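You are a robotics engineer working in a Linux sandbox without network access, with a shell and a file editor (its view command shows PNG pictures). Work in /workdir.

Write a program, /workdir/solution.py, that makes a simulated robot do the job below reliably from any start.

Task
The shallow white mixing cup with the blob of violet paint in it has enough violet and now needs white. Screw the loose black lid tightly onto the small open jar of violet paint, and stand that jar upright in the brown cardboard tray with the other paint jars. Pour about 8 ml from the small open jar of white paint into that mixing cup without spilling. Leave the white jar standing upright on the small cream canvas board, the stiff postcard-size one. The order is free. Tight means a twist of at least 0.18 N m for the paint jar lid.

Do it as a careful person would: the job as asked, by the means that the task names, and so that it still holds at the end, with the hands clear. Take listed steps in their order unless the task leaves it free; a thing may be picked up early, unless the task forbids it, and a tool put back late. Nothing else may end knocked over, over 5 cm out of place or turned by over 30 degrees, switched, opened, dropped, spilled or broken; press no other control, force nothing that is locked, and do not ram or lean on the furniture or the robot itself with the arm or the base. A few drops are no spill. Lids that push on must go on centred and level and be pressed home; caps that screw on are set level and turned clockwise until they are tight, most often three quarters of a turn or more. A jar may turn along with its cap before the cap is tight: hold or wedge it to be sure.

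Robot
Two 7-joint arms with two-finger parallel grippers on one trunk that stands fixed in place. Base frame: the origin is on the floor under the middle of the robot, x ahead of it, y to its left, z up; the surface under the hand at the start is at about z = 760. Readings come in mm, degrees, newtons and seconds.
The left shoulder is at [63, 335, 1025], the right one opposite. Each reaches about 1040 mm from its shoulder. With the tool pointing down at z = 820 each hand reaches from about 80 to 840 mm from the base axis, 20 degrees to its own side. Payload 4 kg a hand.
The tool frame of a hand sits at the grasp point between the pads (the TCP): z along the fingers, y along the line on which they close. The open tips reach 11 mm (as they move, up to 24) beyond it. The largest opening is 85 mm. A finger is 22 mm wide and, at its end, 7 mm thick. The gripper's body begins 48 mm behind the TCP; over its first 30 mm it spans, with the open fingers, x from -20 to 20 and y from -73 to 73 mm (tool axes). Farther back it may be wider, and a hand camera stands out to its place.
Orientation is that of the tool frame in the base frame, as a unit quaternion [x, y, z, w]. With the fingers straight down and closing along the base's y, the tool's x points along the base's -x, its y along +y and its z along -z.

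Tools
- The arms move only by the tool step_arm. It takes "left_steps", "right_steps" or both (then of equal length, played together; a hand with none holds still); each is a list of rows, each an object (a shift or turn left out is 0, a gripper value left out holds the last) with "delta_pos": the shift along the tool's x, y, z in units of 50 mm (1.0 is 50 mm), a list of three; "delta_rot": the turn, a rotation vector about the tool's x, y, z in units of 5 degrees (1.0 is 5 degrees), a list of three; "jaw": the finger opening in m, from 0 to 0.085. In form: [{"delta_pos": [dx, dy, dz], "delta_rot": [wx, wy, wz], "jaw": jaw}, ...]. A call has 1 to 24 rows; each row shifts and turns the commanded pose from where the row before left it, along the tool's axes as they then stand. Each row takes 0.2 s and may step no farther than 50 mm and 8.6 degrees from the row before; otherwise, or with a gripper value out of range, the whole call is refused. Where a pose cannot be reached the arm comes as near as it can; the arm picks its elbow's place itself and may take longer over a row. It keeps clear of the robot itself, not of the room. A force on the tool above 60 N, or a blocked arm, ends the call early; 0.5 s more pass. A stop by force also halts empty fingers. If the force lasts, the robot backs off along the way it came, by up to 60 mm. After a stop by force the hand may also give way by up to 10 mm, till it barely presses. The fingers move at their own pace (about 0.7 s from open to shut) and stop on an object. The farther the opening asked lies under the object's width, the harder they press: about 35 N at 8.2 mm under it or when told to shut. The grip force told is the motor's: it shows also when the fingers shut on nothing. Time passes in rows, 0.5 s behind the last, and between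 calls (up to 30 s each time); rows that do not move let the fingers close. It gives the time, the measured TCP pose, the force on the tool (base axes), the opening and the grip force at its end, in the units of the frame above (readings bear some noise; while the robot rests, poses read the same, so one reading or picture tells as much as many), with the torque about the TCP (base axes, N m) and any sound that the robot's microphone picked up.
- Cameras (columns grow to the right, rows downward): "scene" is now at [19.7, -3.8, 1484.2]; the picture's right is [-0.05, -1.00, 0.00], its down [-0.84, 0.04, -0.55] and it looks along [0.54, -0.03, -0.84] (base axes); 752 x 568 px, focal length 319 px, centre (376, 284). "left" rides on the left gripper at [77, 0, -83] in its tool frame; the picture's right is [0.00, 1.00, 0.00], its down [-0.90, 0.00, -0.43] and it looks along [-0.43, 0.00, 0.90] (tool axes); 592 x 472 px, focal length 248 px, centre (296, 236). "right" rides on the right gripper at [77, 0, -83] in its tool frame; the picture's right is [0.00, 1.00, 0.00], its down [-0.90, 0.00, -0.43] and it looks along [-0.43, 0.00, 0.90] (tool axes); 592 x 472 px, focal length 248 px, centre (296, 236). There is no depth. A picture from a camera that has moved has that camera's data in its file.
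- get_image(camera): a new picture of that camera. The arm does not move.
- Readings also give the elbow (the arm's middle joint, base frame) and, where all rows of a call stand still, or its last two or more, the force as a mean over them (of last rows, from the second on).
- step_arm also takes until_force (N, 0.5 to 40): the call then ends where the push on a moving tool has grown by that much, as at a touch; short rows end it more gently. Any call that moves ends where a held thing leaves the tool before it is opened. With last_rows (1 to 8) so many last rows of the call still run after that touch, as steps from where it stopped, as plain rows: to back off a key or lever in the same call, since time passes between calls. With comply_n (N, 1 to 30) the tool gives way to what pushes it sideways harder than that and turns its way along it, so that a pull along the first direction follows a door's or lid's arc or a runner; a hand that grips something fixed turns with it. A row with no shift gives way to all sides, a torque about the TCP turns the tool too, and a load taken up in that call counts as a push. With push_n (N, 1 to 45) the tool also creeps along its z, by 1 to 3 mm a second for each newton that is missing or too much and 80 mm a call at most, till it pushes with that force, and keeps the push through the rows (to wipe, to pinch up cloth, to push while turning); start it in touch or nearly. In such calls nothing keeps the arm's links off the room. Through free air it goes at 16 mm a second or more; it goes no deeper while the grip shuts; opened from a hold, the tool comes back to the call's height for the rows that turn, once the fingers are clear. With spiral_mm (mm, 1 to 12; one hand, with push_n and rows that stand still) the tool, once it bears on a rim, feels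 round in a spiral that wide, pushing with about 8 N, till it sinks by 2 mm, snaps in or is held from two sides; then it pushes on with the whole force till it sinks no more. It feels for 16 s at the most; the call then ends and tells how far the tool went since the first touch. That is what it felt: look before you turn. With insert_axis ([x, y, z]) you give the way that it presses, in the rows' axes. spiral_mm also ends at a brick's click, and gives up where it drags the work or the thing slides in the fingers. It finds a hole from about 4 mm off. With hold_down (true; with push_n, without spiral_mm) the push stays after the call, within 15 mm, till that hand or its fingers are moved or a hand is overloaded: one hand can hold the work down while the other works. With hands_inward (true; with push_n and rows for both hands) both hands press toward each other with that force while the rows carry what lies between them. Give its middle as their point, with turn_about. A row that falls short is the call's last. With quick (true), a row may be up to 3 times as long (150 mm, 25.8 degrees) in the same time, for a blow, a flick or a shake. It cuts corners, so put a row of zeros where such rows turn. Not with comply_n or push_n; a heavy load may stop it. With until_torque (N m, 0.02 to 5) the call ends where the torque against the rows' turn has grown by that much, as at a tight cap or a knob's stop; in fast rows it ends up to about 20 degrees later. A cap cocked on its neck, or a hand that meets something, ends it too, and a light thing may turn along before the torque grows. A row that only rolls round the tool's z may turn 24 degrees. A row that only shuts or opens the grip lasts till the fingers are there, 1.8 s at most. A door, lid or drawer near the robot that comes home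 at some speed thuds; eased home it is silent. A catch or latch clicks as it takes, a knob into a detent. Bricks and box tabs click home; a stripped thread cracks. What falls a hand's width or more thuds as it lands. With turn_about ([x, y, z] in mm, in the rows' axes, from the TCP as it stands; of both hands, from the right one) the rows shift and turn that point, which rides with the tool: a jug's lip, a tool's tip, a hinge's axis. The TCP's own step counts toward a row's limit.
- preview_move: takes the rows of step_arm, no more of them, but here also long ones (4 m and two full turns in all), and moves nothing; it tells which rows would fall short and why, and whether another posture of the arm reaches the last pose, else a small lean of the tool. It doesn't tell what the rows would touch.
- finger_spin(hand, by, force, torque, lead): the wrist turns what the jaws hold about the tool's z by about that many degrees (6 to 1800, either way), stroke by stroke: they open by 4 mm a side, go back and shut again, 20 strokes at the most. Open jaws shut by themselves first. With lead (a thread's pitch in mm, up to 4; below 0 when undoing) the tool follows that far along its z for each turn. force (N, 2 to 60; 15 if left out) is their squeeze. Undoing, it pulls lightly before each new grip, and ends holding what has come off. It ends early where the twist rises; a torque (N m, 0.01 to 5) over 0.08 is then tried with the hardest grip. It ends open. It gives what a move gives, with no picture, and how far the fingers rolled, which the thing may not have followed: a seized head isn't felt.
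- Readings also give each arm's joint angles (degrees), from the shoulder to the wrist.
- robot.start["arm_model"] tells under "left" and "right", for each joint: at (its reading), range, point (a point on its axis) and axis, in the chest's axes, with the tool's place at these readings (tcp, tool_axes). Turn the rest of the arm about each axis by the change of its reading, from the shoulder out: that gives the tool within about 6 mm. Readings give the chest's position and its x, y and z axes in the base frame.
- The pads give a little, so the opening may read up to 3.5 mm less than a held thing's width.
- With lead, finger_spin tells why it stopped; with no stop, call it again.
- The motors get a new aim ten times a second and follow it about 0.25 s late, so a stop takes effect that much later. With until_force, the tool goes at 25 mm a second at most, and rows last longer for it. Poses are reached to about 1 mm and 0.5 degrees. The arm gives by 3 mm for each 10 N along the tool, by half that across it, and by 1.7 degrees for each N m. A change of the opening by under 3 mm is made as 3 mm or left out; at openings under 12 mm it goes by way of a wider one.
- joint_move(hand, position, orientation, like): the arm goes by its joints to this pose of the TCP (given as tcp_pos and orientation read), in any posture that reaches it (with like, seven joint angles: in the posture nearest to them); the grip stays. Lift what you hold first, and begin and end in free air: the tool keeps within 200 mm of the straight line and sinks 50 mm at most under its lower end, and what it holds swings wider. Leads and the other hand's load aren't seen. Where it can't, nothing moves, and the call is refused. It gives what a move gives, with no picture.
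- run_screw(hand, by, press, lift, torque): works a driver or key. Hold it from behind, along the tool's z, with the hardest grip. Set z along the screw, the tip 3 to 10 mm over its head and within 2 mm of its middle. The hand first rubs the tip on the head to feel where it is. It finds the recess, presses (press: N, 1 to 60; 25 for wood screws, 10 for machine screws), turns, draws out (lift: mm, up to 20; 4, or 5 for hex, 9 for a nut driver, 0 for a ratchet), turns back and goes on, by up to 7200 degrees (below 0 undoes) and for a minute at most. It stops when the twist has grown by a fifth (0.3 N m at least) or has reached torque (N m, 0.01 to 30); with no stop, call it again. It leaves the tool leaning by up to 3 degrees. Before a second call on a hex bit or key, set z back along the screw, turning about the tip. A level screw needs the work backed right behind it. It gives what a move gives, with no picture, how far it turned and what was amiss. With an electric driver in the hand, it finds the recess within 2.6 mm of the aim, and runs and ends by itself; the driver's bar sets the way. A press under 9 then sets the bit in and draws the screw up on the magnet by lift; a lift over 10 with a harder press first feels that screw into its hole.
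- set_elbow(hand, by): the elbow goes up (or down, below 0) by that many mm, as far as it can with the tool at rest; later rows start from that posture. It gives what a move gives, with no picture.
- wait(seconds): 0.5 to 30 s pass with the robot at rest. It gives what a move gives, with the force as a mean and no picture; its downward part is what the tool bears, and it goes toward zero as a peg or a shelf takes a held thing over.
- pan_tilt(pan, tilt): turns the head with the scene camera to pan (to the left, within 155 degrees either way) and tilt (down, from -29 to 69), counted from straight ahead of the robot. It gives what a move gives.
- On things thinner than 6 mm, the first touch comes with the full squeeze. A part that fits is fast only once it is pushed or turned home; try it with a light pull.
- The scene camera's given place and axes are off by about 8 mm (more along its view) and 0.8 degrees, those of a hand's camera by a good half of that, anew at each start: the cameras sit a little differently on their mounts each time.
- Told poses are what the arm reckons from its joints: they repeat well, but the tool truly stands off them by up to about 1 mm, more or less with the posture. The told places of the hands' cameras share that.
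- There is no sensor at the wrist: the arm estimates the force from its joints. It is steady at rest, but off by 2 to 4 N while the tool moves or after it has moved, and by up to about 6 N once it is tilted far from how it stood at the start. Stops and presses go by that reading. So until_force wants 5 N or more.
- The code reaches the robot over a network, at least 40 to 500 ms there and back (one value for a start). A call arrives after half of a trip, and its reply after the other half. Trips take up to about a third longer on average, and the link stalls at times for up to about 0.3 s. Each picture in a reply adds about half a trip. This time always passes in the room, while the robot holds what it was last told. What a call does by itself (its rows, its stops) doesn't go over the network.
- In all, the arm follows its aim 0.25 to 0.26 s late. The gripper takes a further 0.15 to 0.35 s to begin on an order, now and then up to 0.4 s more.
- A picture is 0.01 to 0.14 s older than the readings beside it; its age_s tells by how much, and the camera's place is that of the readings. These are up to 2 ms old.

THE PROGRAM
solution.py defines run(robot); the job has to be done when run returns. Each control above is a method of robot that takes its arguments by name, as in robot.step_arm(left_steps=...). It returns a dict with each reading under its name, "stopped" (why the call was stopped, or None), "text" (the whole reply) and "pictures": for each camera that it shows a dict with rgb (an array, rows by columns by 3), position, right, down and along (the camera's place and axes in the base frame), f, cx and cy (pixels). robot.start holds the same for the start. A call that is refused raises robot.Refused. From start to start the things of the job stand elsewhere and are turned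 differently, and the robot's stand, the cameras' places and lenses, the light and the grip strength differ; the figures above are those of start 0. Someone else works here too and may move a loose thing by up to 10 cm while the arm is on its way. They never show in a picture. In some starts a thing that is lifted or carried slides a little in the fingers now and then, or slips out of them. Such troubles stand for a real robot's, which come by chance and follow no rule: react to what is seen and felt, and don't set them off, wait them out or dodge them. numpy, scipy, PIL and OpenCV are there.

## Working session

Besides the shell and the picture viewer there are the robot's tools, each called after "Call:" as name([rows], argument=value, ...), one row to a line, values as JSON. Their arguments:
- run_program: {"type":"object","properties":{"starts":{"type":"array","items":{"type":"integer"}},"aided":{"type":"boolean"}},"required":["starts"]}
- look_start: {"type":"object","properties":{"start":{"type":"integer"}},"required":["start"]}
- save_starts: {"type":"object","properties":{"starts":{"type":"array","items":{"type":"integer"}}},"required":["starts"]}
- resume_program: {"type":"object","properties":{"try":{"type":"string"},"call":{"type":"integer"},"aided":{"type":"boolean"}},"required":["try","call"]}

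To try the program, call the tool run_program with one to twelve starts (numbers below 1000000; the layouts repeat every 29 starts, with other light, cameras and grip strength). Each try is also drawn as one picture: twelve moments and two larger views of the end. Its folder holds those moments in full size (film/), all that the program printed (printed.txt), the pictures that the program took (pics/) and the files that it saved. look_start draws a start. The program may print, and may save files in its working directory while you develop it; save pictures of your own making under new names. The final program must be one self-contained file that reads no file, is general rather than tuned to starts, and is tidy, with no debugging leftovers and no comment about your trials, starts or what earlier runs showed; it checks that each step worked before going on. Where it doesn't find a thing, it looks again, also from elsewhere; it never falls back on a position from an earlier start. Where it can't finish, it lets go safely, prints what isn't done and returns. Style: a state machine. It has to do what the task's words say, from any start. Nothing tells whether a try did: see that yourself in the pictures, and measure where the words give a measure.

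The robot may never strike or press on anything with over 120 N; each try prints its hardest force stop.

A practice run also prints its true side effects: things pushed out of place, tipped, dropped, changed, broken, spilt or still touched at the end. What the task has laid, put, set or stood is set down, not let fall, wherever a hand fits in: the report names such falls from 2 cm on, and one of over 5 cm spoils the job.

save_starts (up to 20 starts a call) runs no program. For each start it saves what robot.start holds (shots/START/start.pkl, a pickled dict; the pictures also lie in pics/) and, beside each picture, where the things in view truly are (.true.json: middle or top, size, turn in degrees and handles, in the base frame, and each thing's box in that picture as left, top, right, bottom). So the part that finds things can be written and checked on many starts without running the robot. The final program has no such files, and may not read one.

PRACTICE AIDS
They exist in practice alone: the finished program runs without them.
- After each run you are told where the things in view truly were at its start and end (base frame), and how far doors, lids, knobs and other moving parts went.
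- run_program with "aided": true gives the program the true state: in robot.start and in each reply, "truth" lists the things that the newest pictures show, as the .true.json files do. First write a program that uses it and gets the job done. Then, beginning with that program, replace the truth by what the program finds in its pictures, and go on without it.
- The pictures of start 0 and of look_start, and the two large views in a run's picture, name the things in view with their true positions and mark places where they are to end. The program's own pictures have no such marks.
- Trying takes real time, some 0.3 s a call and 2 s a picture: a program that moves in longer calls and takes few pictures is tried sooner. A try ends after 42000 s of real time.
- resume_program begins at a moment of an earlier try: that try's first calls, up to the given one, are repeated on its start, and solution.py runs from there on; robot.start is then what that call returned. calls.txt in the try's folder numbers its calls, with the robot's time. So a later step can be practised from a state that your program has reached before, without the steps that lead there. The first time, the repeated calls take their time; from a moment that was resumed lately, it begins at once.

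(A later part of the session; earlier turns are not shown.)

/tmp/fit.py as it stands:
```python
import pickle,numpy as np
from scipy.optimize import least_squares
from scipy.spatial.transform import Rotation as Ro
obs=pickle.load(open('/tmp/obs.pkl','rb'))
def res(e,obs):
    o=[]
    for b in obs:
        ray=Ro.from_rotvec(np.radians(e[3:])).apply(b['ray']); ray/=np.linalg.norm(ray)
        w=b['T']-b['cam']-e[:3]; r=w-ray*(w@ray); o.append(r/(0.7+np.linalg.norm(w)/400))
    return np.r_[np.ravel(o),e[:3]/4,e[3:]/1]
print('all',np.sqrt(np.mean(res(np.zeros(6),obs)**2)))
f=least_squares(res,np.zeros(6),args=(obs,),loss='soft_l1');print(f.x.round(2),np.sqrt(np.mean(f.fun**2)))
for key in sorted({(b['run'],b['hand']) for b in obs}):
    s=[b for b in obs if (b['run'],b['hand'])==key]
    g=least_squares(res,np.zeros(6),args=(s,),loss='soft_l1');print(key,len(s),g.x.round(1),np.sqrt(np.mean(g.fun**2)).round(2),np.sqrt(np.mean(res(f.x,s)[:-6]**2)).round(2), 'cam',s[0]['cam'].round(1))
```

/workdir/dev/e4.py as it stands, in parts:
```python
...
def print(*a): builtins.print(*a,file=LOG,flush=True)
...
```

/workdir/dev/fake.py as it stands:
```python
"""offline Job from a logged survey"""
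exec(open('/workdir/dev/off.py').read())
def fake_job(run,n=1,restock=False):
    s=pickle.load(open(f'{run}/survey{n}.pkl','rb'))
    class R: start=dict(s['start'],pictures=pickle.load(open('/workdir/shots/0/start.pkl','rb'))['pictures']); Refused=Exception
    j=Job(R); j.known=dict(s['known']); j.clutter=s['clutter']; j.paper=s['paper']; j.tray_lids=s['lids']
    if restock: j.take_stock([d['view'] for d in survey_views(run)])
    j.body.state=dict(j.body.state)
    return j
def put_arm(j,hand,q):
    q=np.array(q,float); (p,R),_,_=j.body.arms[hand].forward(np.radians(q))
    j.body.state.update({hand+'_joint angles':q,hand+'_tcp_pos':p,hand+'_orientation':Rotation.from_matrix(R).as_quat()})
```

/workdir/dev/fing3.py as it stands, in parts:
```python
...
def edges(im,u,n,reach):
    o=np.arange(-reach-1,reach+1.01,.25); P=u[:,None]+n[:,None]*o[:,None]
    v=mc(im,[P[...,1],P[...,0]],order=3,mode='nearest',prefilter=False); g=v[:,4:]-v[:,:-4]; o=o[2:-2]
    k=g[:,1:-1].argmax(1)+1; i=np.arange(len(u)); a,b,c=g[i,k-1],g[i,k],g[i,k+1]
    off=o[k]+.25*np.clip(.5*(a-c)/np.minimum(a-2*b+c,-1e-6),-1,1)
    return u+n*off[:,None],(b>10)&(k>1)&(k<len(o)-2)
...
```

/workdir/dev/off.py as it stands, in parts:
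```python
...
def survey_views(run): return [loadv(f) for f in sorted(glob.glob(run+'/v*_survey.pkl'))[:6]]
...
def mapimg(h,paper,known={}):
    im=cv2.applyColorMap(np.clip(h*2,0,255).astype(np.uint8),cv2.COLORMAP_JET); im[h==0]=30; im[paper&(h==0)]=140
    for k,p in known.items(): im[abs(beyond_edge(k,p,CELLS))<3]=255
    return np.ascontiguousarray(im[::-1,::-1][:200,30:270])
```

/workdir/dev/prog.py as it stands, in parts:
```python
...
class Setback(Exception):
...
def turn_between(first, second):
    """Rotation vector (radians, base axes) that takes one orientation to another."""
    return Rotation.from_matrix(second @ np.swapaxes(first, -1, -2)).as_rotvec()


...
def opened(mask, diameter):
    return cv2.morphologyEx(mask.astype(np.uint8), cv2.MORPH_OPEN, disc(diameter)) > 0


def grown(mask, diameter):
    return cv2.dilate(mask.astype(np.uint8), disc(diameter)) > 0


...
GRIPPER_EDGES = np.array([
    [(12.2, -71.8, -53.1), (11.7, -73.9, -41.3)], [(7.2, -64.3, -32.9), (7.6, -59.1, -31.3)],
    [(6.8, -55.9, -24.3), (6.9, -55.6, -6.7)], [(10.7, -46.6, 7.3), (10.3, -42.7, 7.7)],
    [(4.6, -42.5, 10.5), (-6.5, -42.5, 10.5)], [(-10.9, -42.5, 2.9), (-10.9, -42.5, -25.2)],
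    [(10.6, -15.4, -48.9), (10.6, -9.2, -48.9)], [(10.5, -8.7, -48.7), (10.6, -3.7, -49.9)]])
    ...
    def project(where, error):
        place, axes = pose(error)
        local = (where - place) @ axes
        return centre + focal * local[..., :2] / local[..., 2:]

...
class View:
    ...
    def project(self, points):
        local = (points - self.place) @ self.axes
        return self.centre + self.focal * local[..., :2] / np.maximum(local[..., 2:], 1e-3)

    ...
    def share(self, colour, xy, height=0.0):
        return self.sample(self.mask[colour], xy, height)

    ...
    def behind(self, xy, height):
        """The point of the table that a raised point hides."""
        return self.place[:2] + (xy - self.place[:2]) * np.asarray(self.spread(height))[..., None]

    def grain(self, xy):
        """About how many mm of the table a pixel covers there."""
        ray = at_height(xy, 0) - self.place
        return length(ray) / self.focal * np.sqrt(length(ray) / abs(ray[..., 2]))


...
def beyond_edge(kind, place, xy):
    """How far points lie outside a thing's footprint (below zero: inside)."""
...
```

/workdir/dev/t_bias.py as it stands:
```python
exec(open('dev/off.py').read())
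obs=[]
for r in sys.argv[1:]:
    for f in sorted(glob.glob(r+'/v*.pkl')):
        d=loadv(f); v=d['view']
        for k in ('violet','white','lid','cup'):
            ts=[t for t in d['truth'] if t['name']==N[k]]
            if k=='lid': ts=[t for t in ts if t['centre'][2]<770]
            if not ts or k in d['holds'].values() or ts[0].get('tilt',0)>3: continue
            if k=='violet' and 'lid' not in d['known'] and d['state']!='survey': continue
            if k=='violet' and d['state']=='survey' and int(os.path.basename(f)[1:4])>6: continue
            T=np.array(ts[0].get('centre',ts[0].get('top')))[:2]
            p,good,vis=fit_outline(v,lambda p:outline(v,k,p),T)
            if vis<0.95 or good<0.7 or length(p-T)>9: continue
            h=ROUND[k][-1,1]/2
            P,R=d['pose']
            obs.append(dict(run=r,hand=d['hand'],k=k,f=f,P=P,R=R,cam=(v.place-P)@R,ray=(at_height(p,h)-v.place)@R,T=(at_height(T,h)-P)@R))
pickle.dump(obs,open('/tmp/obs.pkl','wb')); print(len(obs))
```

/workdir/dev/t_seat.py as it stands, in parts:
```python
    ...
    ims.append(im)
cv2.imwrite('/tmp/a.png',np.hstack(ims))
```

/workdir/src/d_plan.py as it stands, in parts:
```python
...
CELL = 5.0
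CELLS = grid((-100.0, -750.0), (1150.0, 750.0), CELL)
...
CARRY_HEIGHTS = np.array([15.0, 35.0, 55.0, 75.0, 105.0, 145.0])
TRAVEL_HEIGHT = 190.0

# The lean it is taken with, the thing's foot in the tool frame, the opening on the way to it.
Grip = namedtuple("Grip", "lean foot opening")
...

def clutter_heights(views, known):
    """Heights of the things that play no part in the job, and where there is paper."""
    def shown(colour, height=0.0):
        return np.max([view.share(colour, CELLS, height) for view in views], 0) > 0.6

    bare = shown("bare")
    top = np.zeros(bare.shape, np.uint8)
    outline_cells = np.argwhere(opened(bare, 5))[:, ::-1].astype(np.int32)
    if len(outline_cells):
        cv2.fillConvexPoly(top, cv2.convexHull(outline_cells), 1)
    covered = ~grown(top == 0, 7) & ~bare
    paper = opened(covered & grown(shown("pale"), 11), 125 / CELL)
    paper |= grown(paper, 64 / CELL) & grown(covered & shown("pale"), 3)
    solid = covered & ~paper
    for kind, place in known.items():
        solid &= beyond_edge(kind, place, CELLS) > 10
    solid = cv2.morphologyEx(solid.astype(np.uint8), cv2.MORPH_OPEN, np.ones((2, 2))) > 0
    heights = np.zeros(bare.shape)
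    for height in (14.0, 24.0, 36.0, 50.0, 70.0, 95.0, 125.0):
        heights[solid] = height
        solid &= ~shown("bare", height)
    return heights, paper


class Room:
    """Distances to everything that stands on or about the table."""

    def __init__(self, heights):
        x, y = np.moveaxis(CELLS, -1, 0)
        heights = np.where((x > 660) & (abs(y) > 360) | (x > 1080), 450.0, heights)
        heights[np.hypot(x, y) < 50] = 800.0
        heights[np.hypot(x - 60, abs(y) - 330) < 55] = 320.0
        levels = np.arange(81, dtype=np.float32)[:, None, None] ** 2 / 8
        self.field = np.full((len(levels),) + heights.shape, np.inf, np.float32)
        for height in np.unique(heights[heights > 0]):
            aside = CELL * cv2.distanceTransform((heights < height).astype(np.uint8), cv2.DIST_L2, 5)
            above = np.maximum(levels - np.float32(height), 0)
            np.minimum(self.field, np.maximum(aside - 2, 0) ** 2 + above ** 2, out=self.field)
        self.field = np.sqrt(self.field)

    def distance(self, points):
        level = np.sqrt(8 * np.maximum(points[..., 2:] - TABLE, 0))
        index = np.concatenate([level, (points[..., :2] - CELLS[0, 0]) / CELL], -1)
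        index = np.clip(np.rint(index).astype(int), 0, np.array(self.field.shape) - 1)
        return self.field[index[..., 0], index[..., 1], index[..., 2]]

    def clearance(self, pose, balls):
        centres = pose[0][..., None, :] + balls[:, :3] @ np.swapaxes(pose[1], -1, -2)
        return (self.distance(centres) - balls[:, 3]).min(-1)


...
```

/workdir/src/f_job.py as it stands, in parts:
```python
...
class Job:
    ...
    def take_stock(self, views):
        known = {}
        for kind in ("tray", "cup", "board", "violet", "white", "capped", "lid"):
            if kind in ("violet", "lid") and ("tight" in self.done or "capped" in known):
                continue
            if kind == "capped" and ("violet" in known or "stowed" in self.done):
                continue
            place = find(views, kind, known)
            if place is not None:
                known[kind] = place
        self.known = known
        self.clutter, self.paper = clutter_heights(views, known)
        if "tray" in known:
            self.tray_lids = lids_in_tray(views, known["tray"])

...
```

```bash
cd /workdir && python3 - <<'E'
s=open('src/d_plan.py').read()
a=s.index("def clutter_heights"); b=s.index("class Room:")
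s=s[:a]+'''def cell_of(xy):
    """Index into arrays like CELLS of the cells that these points lie in."""
    index = np.rint((xy[..., :2] - CELLS[0, 0]) / CELL).astype(int)
    return tuple(np.moveaxis(np.clip(index, 0, np.array(CELLS.shape[:2]) - 1), -1, 0))


def clutter_heights(views, known_heights):
    """Heights of the things that play no part in the job, and where flat things lie.

    A thing stands where no view shows bare table, and is as high as it has to be to hide
    what it hides of the table.
    """
    def shown_bare(xy, height=0.0):
        return np.max([view.share("bare", xy, height) for view in views], 0) > 0.6

    bare = shown_bare(CELLS)
    top = np.zeros(bare.shape, np.uint8)
    outline_cells = np.argwhere(opened(bare, 5))[:, ::-1].astype(np.int32)
    if len(outline_cells):
        cv2.fillConvexPoly(top, cv2.convexHull(outline_cells), 1)
    covered = ~grown(top == 0, 7) & ~bare & ~grown(known_heights > 0, 5)
    covered = ndimage.binary_opening(covered, np.ones((2, 2)))
    at_most = np.zeros(bare.shape)
    solid = covered.copy()
    for height in CLUTTER_LEVELS:
        solid[solid] = ~shown_bare(CELLS[solid], height)
        at_most[solid] = height
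    cover = np.maximum(at_most, np.where(grown(known_heights > 0, 5), 45.0, 0.0))
    plain = ~grown(~bare, 3)
    things, count = ndimage.label(covered)
    at_least = np.zeros(count + 1)
    for height in CLUTTER_LEVELS:
        spots, owners = CELLS[at_most >= height], things[at_most >= height]
        for view in views:
            foot = view.behind(spots, height)
            alone = plain[cell_of(foot)] & (view.share("seen", foot) > 0.99)
            for lower in CLUTTER_LEVELS[CLUTTER_LEVELS < height]:
                alone &= cover[cell_of(foot + (spots - foot) * lower / height)] < lower
            at_least[np.bincount(owners[alone], minlength=count + 1) >= 3] = height
    heights = np.minimum(1.2 * at_most + 10, 1.2 * at_least[things] + 10) * covered
    flat = covered & (at_least[things] == 0) & (np.bincount(things.ravel())[things] > 300)
    return heights * ~flat, flat


'''+s[b:]
s=s.replace("TRAVEL_HEIGHT = 190.0\n","TRAVEL_HEIGHT = 190.0\nCLUTTER_LEVELS = np.array([8.0, 14.0, 21.0, 29.0, 38.0, 50.0, 65.0, 82.0, 100.0, 125.0])\n")
open('src/d_plan.py','w').write(s)
s=open('src/f_job.py').read()
s=s.replace('''        self.known = known
        self.clutter, self.paper = clutter_heights(views, known)
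''','''        self.known = known
        things = np.any([beyond_edge(kind, place, CELLS) < 1 for kind, place in known.items()], 0)
        self.clutter, self.paper = clutter_heights(views, things | np.zeros(CELLS.shape[:2], bool))
''')
open('src/f_job.py','w').write(s)
E
cat > dev/t_clut.py <<'E'
exec(open('/workdir/dev/fake.py').read())
ims=[]
for run in sys.argv[1:]:
    j=fake_job(run); views=[d['view'] for d in survey_views(run)]
    things=np.any([beyond_edge(k,p,CELLS)<1 for k,p in j.known.items()],0); t=time.time()
    h,flat=clutter_heights(views,things); im=mapimg(h,flat,j.known)[10:190]
    cv2.putText(im,run[9:],(2,12),0,0.4,(255,255,255)); ims.append(im)
print(time.time()-t)
while len(ims)%4: ims.append(ims[0]*0)
cv2.imwrite('/tmp/a.png',cv2.resize(np.vstack([np.hstack(ims[i:i+4]) for i in range(0,len(ims),4)]),None,fx=2,fy=2,interpolation=0))
E
python3 dev/t_clut.py runs/009_* runs/010_* runs/007_start2
```

```text
Traceback (most recent call last):
  File "/workdir/dev/t_clut.py", line 4, in <module>
    j=fake_job(run); views=[d['view'] for d in survey_views(run)]
  File "<string>", line 4, in fake_job
FileNotFoundError: [Errno 2] No such file or directory: 'runs/007_start2/survey1.pkl'
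```

View /tmp/a.png

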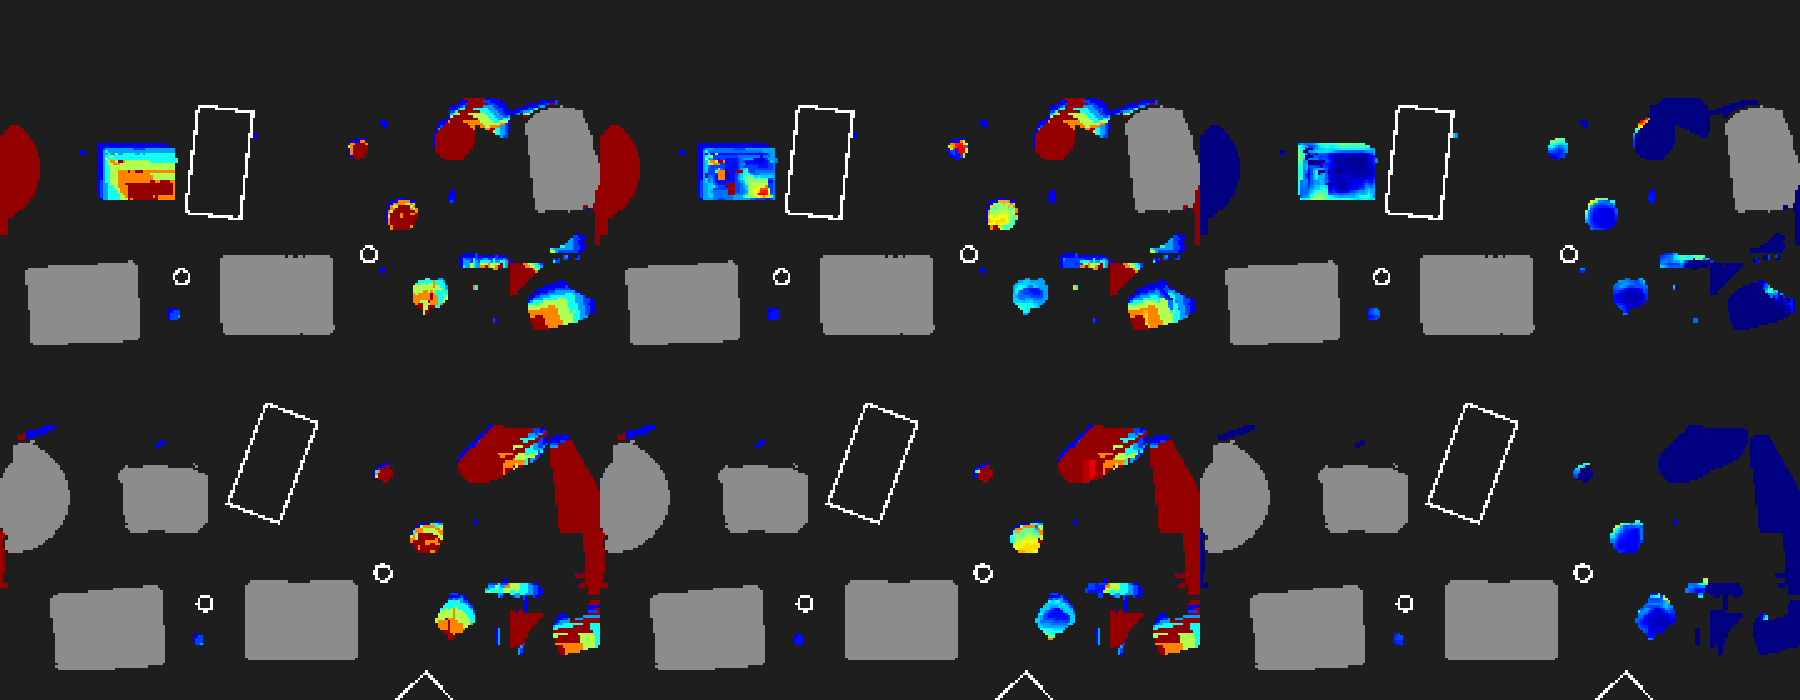

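```bash
cd /workdir && python3 - <<'E'
s=open('dev/t_clut.py').read()
s=s.replace("    cv2.putText(im,run[9:]","""    lab,n=ndimage.label(h>0)
    for k in range(1,n+1):
        if (lab==k).sum()>25:
            c=np.argwhere(lab==k).mean(0); cv2.putText(im,'%d'%h[lab==k].max(),(int(300-c[1]-30-6),int(250-c[0]-10+4)),0,0.3,(255,255,255))
    cv2.putText(im,run[9:]""").replace("im=mapimg(h,flat,j.known)[10:190]","im=mapimg(h,flat,j.known)[10:170].copy()")
open('dev/t_clut.py','w').write(s)
E
python3 dev/t_clut.py runs/009_* runs/010_*
```

```text
0.15922164916992188
```

View /tmp/a.png

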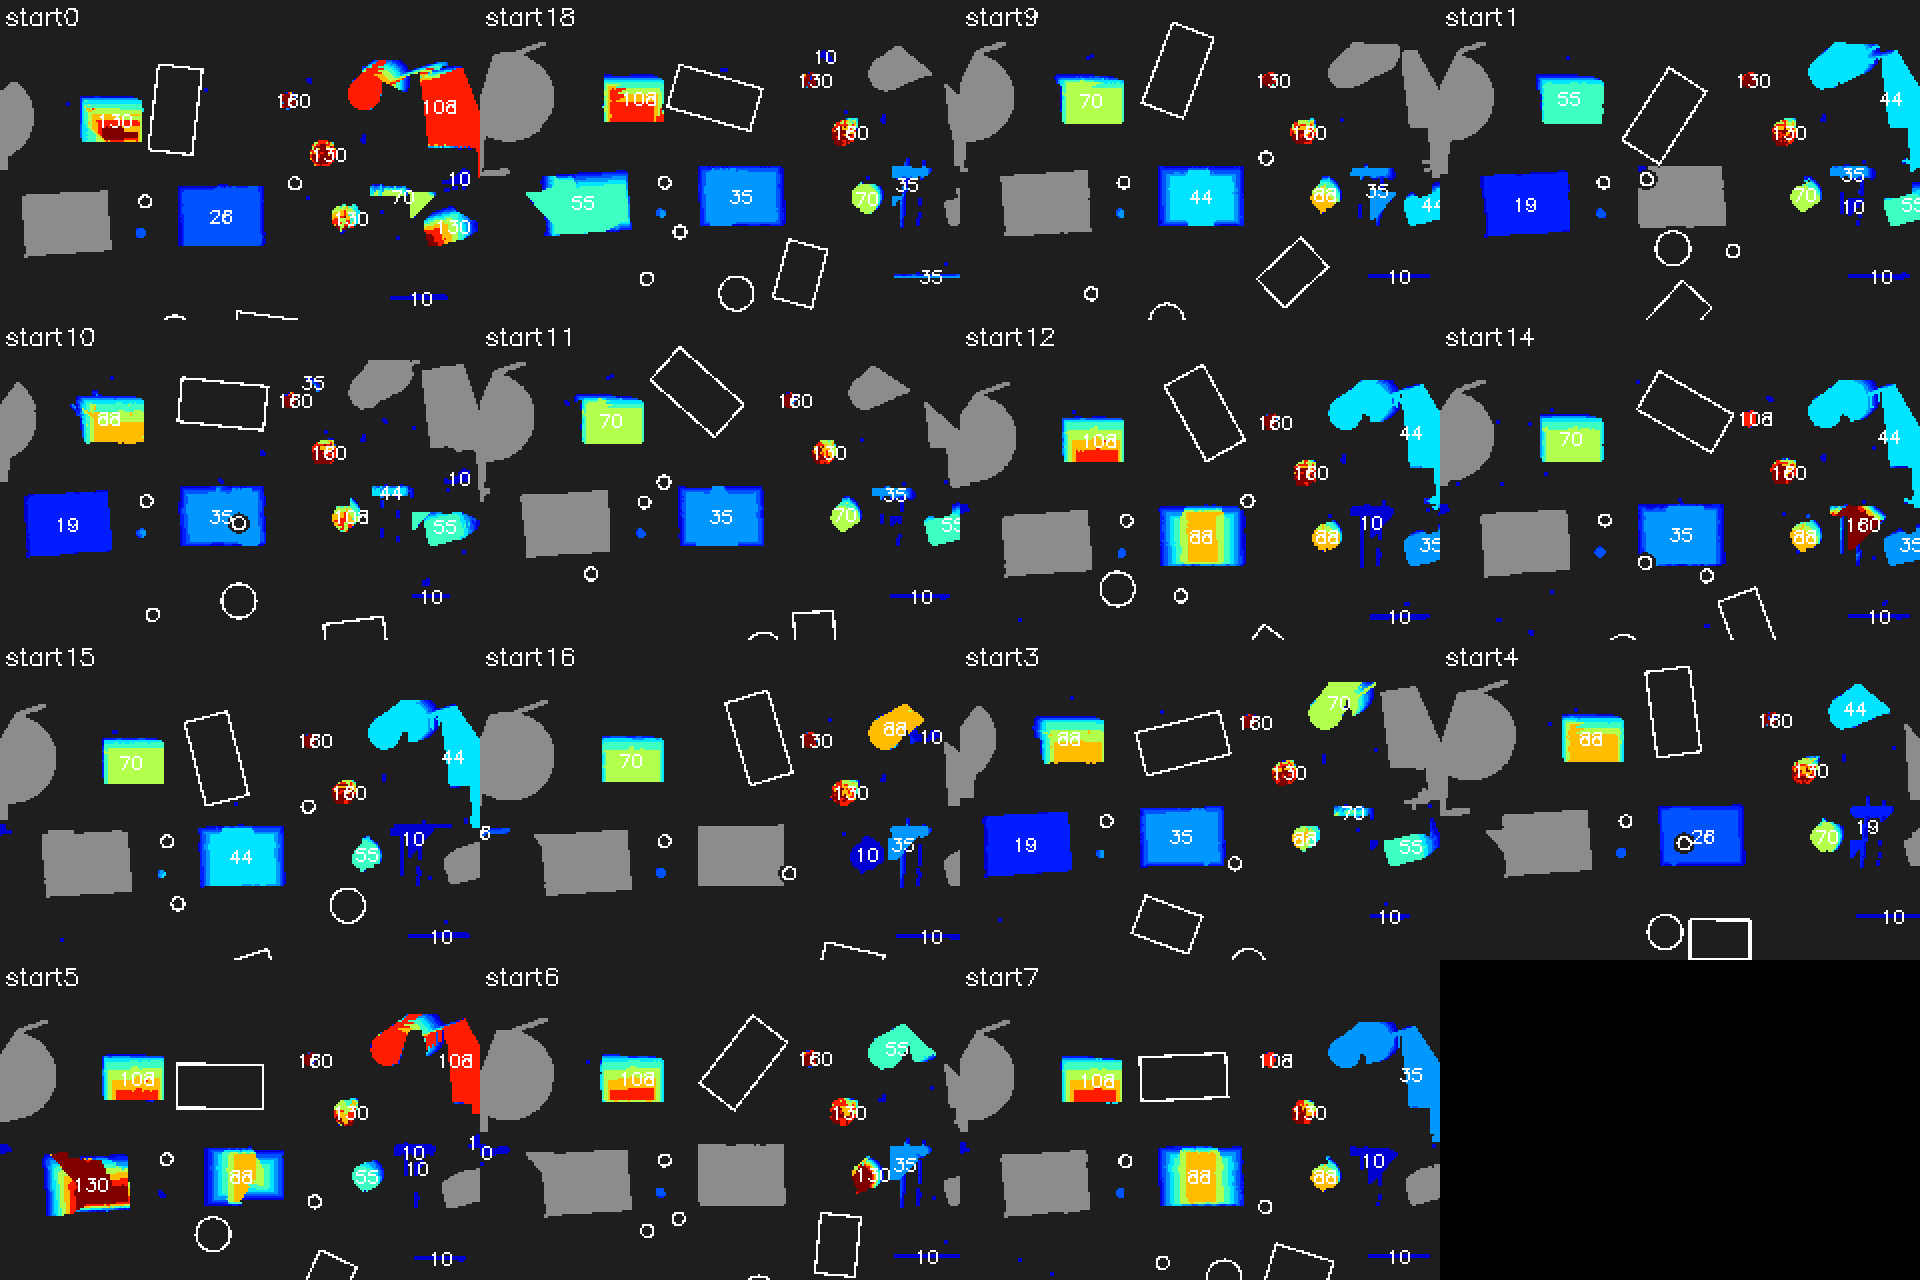

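```bash
cd /workdir && python3 - <<'E'
s=open('src/d_plan.py').read()
a=s.index("def clutter_heights"); b=s.index("class Room:")
s=s[:a]+'''def edge_height(views, region, plain):
    """The first level at which a broad thing's edge no longer hides the plain table behind it."""
    edge = CELLS[region & ~ndimage.binary_erosion(region)]
    for height in CLUTTER_LEVELS:
        bare = []
        for view in views:
            foot = view.behind(edge, height)
            telling = plain[cell_of(foot)] & (view.share("seen", foot) > 0.99)
            bare += list(view.share("bare", foot)[telling & (view.grain(foot) < 3.2)])
        if len(bare) > 10 and np.mean(bare) > 0.5:
            break
    return height


def clutter_heights(views, known):
    """Heights of the things that play no part in the job, and where there is paper.

    A thing may stand wherever no view shows bare table. That tells little of how high a
    broad thing is, so sheets and shallow tubs are judged by their edges.
    """
    def shown(colour, height=0.0):
        return np.max([view.share(colour, CELLS, height) for view in views], 0) > 0.6

    bare = shown("bare")
    top = np.zeros(bare.shape, np.uint8)
    outline_cells = np.argwhere(opened(bare, 5))[:, ::-1].astype(np.int32)
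    if len(outline_cells):
        cv2.fillConvexPoly(top, cv2.convexHull(outline_cells), 1)
    covered = ~grown(top == 0, 7) & ~bare
    pale = covered & grown(shown("pale"), 11)
    broad = opened(pale, 95 / CELL)
    broad = grown(broad, 60 / CELL) & pale
    for kind, place in known.items():
        covered &= beyond_edge(kind, place, CELLS) > 10
    solid = ndimage.binary_opening(covered, np.ones((2, 2)))
    heights = np.zeros(bare.shape)
    for height in CLUTTER_LEVELS:
        heights[solid] = height
        solid &= ~shown("bare", height)
    regions, count = ndimage.label(broad)
    for region in regions == np.arange(1, count + 1)[:, None, None]:
        height = edge_height(views, region, ~grown(~bare, 3))
        heights[region] = np.minimum(heights[region], height * (height > CLUTTER_LEVELS[0]))
    return heights, broad & (heights == 0)


'''+s[b:]
s=s.replace("[8.0, 14.0, 21.0, 29.0, 38.0, 50.0, 65.0, 82.0, 100.0, 125.0]","[14.0, 24.0, 36.0, 50.0, 70.0, 95.0, 125.0]")
open('src/d_plan.py','w').write(s)
s=open('src/f_job.py').read()
s=s.replace('''        things = np.any([beyond_edge(kind, place, CELLS) < 1 for kind, place in known.items()], 0)
        self.clutter, self.paper = clutter_heights(views, things | np.zeros(CELLS.shape[:2], bool))
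''','''        self.clutter, self.paper = clutter_heights(views, known)
''')
open('src/f_job.py','w').write(s)
E
sed -i 's/clutter_heights(views,things)/clutter_heights(views,j.known)/' dev/t_clut.py; python3 dev/t_clut.py runs/009_* runs/010_*
```

```text
0.33684873580932617
```

View /tmp/a.png

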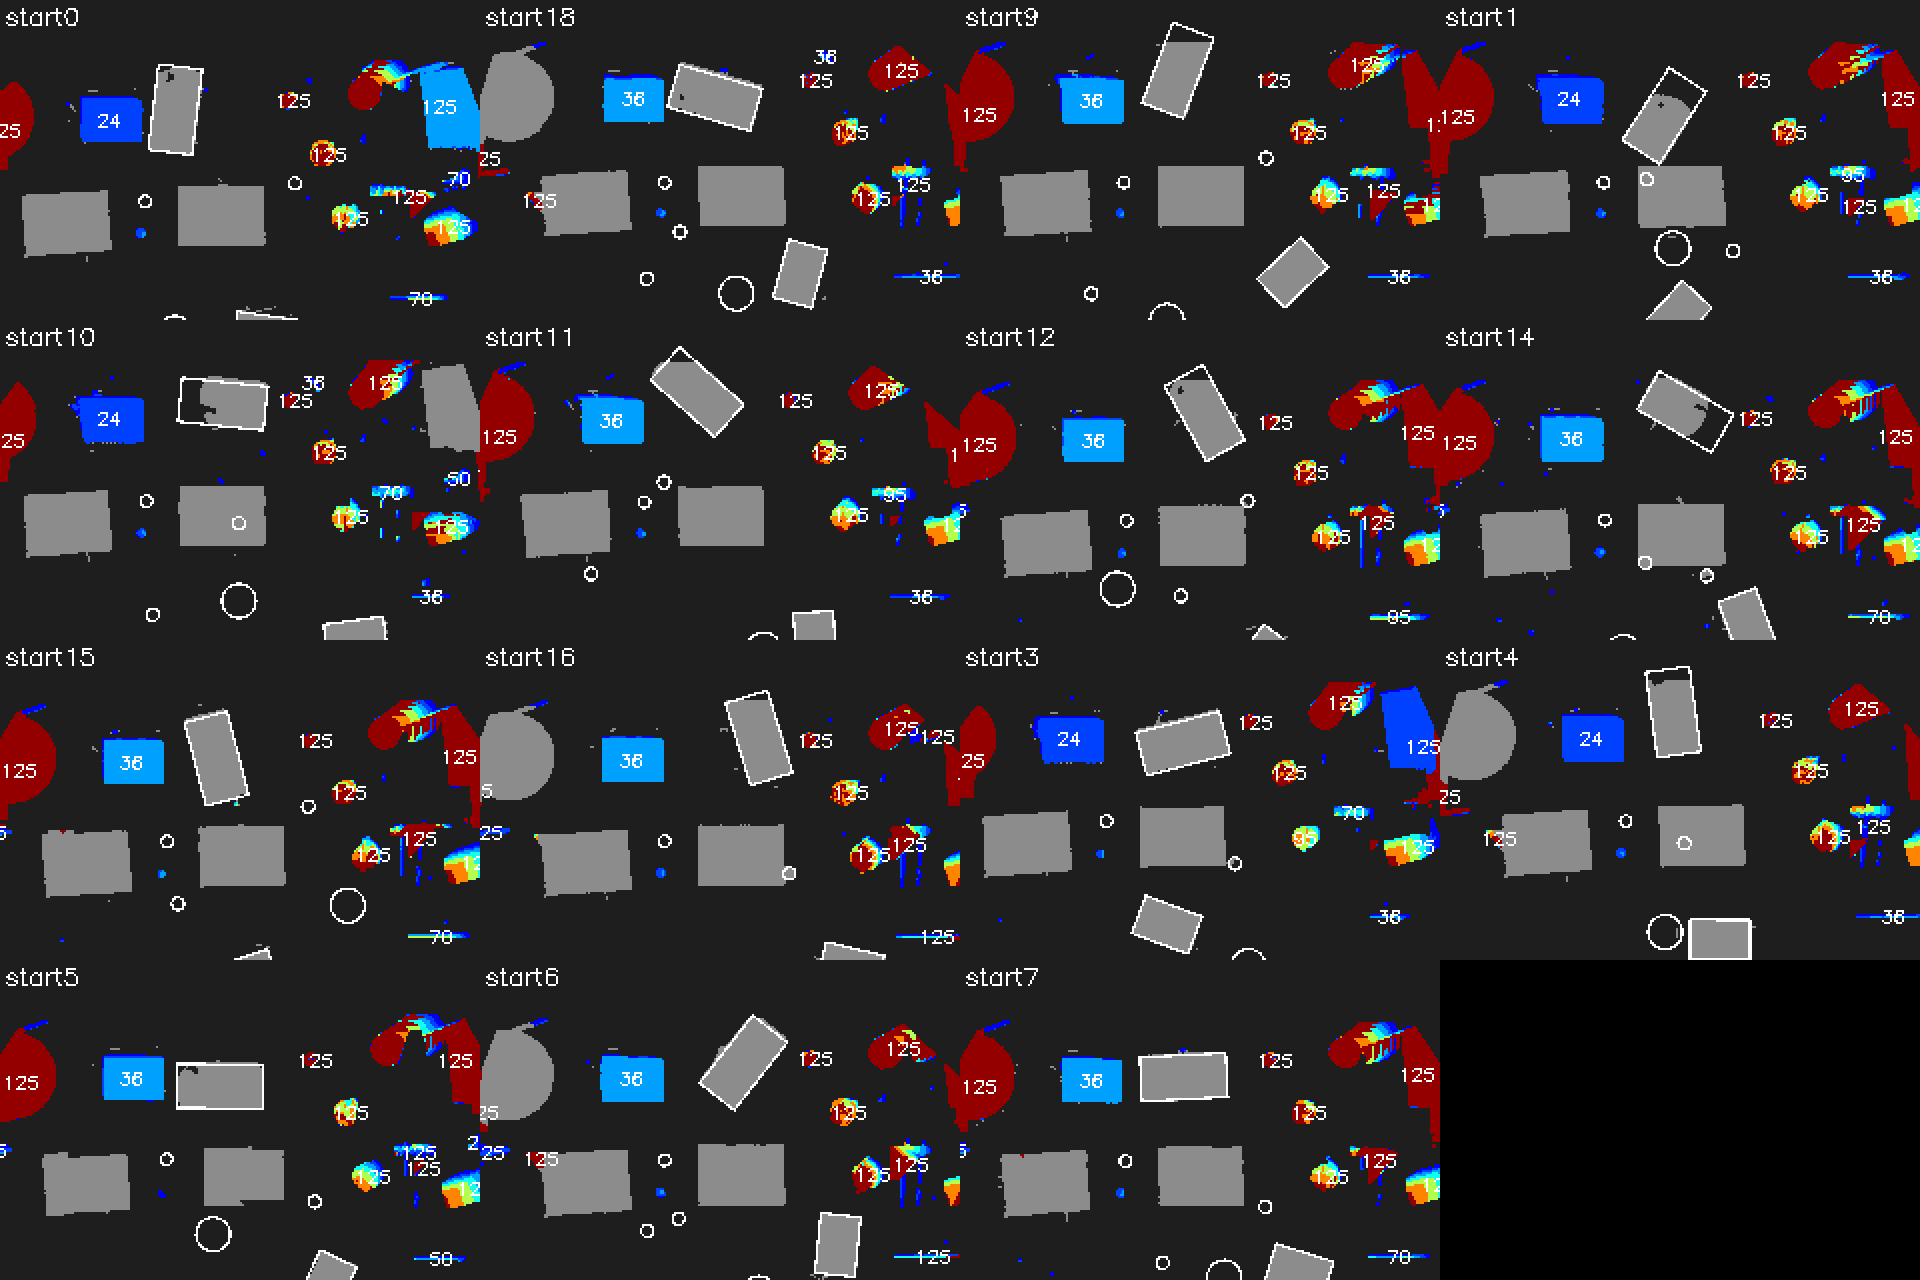

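```bash
cd /workdir && python3 - <<'E'
s=open('src/d_plan.py').read()
s=s.replace("np.mean(bare) > 0.5","np.mean(bare) > 0.6").replace("ndimage.label(broad)","ndimage.label(broad & covered)").replace("height * (height > CLUTTER_LEVELS[0]))","height + 8 if height > 14 else 0)")
open('src/d_plan.py','w').write(s)
E
grep -h "find" runs/010_*/log.txt | awk '{printf "%s %s%s %s%s", $2, $(NF-2),$(NF-1),$NF, (NR%6?" | ":"\n")}' | cut -c1-220; cat > /tmp/t.py <<'E'
exec(open('/workdir/dev/fake.py').read())
ds=survey_views('runs/010_start5'); cv2.imwrite('/tmp/b.png',cv2.resize(np.vstack([np.hstack([d['bgr'] for d in ds[:3]]),np.hstack([d['bgr'] for d in ds[3:]])]),None,fx=.7,fy=.7,interpolation=cv2.INTER_AREA))
for r in sorted(glob.glob('runs/010*')):
    ds=survey_views(r); print(r[9:],[np.round(np.r_[d['view'].place-(d['pose'][0]+d['pose'][1]@d['told'][0])]@d['pose'][1],1).tolist()+np.degrees(turn_between(d['pose'][1]@d['told'][1],d['view'].axes)@d['pose'][1]).round(1).tolist() for d in ds[::3]])
E
python3 /tmp/t.py
```

```text
tray [-3.2,2.9] 2.2s | cup [-1.0,-0.0] 0.7s | board [0.9,-0.8] 11.8s | violet [-0.1,4.1] 0.8s | white [-1.2,0.5] 6.1s | lid [-3.5,2.9] 2.0s
tray [-2.8,-1.5] 11.9s | cup [-1.2,-2.6] 3.9s | board [1.4,-0.3] 23.6s | violet [-2.1,1.5] 0.6s | white [-0.2,-2.1] 8.1s | lid [-0.3,-3.9] 1.8s
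tray [-2.1,0.6] 6.3s | cup [1.0,-1.2] 3.1s | board [1.3,-0.8] 22.6s | violet [-1.2,1.7] 0.8s | white [-1.4,-0.1] 7.9s | lid [-2.9,2.2] 1.9s
tray [-1.2,-2.1] 10.5s | cup [0.2,-3.3] 4.7s | board [1.5,-0.1] 24.0s | violet [1.6,-3.0] 0.6s | white [0.6,0.1] 6.3s | lid [0.5,-4.2] 0.8s
tray [1.5,1.1] 10.8s | cup [1.0,1.4] 4.2s | board [2.5,1.1] 17.1s | violet [1.4,6.4] 0.8s | white [1.7,0.5] 3.6s | lid [2.1,0.8] 0.4s
tray [-4.3,-2.9] 10.2s | cup [0.6,-0.0] 3.4s | board [1.6,-2.1] 10.3s | violet [0.1,-1.3] 0.2s | white [0.0,-1.2] 1.9s | lid [-1.2,-5.6] 0.3s
tray [-1.5,-1.0] 11.5s | cup [1.2,0.9] 5.2s | board [0.5,0.1] 18.7s | violet [-0.3,-2.2] 0.4s | white [1.2,0.8] 4.5s | lid [-0.3,0.8] 0.9s
tray [-4.3,-1.2] 5.1s | cup [1.5,-0.6] 1.7s | board [1.2,0.1] 20.8s | violet [-1.6,-2.4] 0.9s | white [1.7,-0.8] 10.6s | lid [-0.6,-3.5] 2.6s
tray [-0.4,-2.6] 5.7s | cup [-1.0,0.7] 1.7s | board [0.9,-0.5] 23.3s | violet [0.1,-5.4] 0.9s | white [-0.3,0.6] 8.8s | lid [-1.0,-2.3] 2.1s
tray [3.7,-4.1] 6.2s | cup [0.6,-1.4] 3.3s | board [-6.9,1.3] 24.5s | violet [-0.8,-9.1] 1.0s | white [1.2,-0.8] 13.9s | lid [3.6,-3.9] 1.6s
tray [0.5,0.8] 3.8s | cup [1.6,0.1] 2.4s | board [0.9,1.1] 18.1s | violet [-0.3,0.4] 0.7s | white [1.1,-0.7] 8.6s | lid [2.0,1.0] 1.8s
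tray [-0.6,0.9] 9.4s | cup [0.6,-1.0] 4.0s | board [0.8,-0.9] 22.2s | violet [0.5,1.1] 0.8s | white [0.4,0.3] 7.8s | lid [-0.7,-1.5] 1.2s
start1 [[-5.9, -1.5, 5.5, 0.7, -0.0, -0.2], [-1.0, -2.9, 3.6, -0.1, -0.3, 0.0]]
start10 [[-0.9, 1.7, 3.4, 0.5, 0.2, 0.1], [2.9, -0.4, -4.7, -0.2, -0.0, -0.5]]
start11 [[1.0, -0.4, -5.9, 0.0, 0.2, 0.1], [0.9, -5.9, -0.1, 0.1, -0.2, -0.2]]
start12 [[1.8, 2.2, -0.3, 0.1, -0.1, 0.1], [0.7, 1.4, -0.8, -0.0, -0.2, 0.1]]
start14 [[5.1, 3.8, -0.1, 0.1, 0.1, 0.1], [-4.2, 5.2, -3.3, -0.0, 0.2, 0.5]]
start15 [[-1.3, 1.5, -4.1, 0.1, -0.3, 0.2], [-3.7, -5.0, -4.9, 0.0, -0.0, 0.2]]
start16 [[5.7, -4.6, -3.5, 0.5, 0.2, 0.3], [-4.3, 1.5, 5.7, 0.1, 0.3, 0.1]]
start3 [[0.0, 0.4, 4.9, 0.0, -0.5, -0.1], [-0.3, -4.2, 4.5, -0.1, 0.1, 0.1]]
start4 [[0.1, 0.0, -1.9, 0.5, -0.0, 0.2], [0.5, -0.5, 5.0, 0.1, 0.1, -0.1]]
start5 [[1.6, 1.4, 3.8, 0.3, -0.4, 0.6], [0.9, -0.3, 7.0, -0.2, 1.6, -0.5]]
start6 [[-0.9, -1.0, 1.6, 0.3, -0.2, 0.2], [-0.1, 5.9, 2.2, -0.4, 0.0, -0.4]]
start7 [[-0.3, -2.6, 1.8, -0.2, -0.4, 0.4], [-4.3, -1.2, 1.5, -0.0, 0.0, -0.2]]
```

View /tmp/b.png

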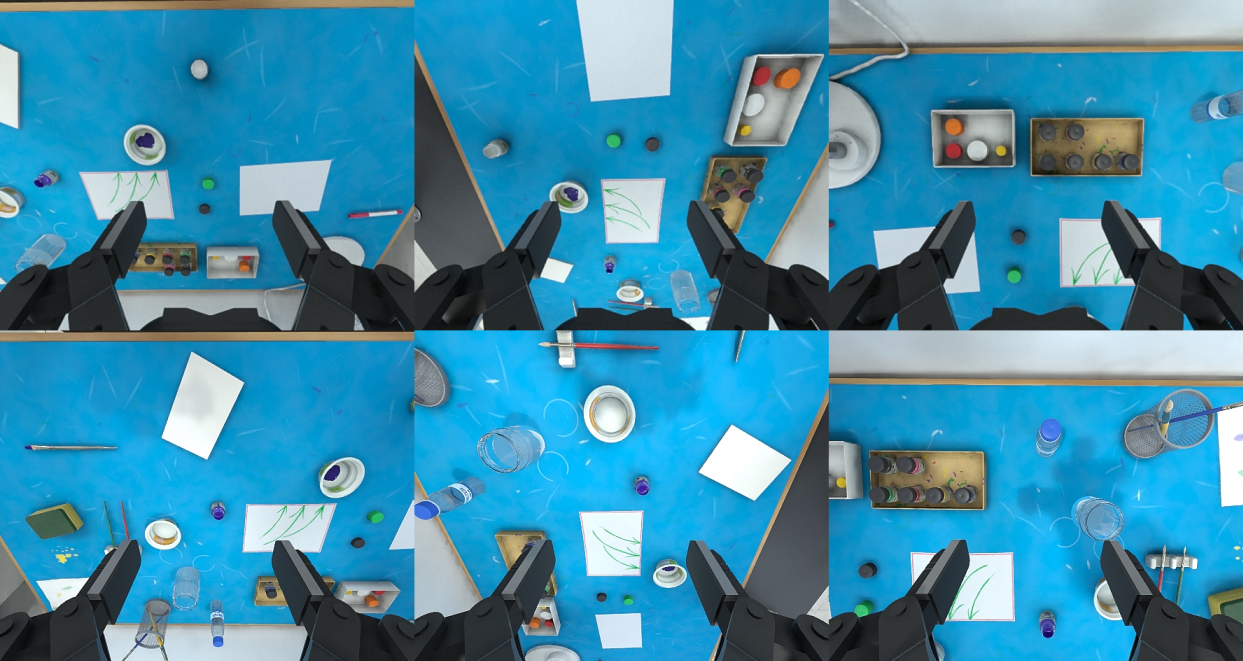

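```bash
cd /workdir && python3 dev/t_bias.py runs/010_*; python3 - <<'E'
s=open('/tmp/fit.py').read()
s=s.replace("print(key,len(s)","print(key[0][9:],key[1][0],len(s)").replace(", 'cam',s[0]['cam'].round(1))",")").replace("for key in sorted","for h in ('left','right'):\n    s=[b for b in obs if b['hand']==h]; print(h,least_squares(res,np.zeros(6),args=(s,),loss='soft_l1').x.round(2))\nfor key in sorted")
open('dev/t_fit.py','w').write(s)
E
python3 dev/t_fit.py; cat > /tmp/t.py <<'E'
exec(open('/workdir/dev/fake.py').read())
ims=[]
for r,k in (('runs/010_start5',3),('runs/010_start14',0)):
    d=survey_views(r)[k]; P,R=d['pose']
    edges=np.concatenate([GRIPPER_EDGES,(GRIPPER_EDGES*(1,-1,1))[:,::-1]]); sh=np.linspace(0.08,0.92,6)[:,None]
    pts=(edges[:,None,0]*(1-sh)+edges[:,None,1]*sh).reshape(-1,3)
    im=cv2.resize(d['bgr'][260:],None,fx=3,fy=3,interpolation=cv2.INTER_CUBIC)
    for u in d['view'].project(P+pts@R.T): cv2.circle(im,tuple(((u-(0,260)+.5)*3-.5).round().astype(int).tolist()),2,(0,0,255),-1)
    ims.append(im)
cv2.imwrite('/tmp/b.png',np.vstack(ims))
E
python3 /tmp/t.py
```

```text
135
all 0.8168646778507961
[ 1.9   0.75 -0.53  0.09 -0.16 -0.  ] 0.7815788669823445
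left [ 2.3   1.03 -0.11  0.15 -0.19 -0.08]
right [ 1.59  1.09 -1.89  0.21 -0.11  0.06]
start1 l 9 [ 1.6  3.1 -1.   0.  -0.1  0.1] 0.7 1.02
start1 r 5 [ 2.5  0.2 -2.6  0.  -0.1  0.3] 0.4 0.7
start10 l 7 [ 2.9 -1.9 -0.1 -0.4 -0.2 -0.2] 0.71 0.94
start10 r 2 [ 1.1 -0.3 -2.1  0.2 -0.2 -0.3] 0.25 0.57
start11 l 9 [ 1.6  0.7  0.1 -0.1 -0.2 -0.1] 0.47 0.77
start11 r 3 [ 0.7  1.3 -0.5  0.1  0.2  0.3] 0.22 0.62
start12 l 8 [ 2.  -1.   1.  -0.1 -0.  -0. ] 0.5 0.83
start12 r 5 [-0.3 -1.9 -1.8  0.1 -0.  -0.3] 0.45 0.84
start14 l 9 [-1.1 -0.  -1.2  0.2  0.1 -0. ] 0.59 0.85
start14 r 4 [ 1.   0.6  0.6  0.1 -0.2 -0.3] 0.33 0.47
start15 l 5 [ 1.8  1.7  0.9  0.2  0.1 -0. ] 0.61 1.12
start15 r 6 [-0.3 -0.3 -1.1 -0.   0.2  0.1] 0.27 0.45
start16 l 8 [ 1.8  0.9 -0.7  0.2 -0.2 -0. ] 0.3 0.4
start16 r 4 [-0.2 -1.4 -1.2 -0.2 -0.1 -0.1] 0.28 0.67
start3 l 7 [ 4.   0.8 -0.1  0.1 -0.2  0.1] 0.51 0.79
start3 r 5 [ 1.  -0.2 -1.7  0.   0.   0.1] 0.54 0.71
start4 l 7 [ 1.3 -1.2  0.4 -0.1 -0.2 -0.1] 0.47 0.64
start4 r 2 [ 0.7 -0.3 -2.1  0.1 -0.3 -0.4] 0.25 0.85
start5 l 7 [ 1.7  0.5  1.   0.2 -0.  -0.1] 0.67 0.89
start5 r 1 [-1.3 -0.5 -0.   0.2 -0.5  0.5] 0.28 2.69
start6 l 7 [-0.9 -0.2 -1.7  0.2  0.1 -0.4] 0.67 0.93
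start6 r 5 [ 1.   0.3 -1.   0.1 -0.  -0.1] 0.22 0.25
start7 l 6 [ 0.8  0.7 -0.3  0.1  0.  -0.2] 0.13 0.33
start7 r 4 [ 0.5 -0.1 -0.6 -0.1 -0.  -0. ] 0.19 0.33
```

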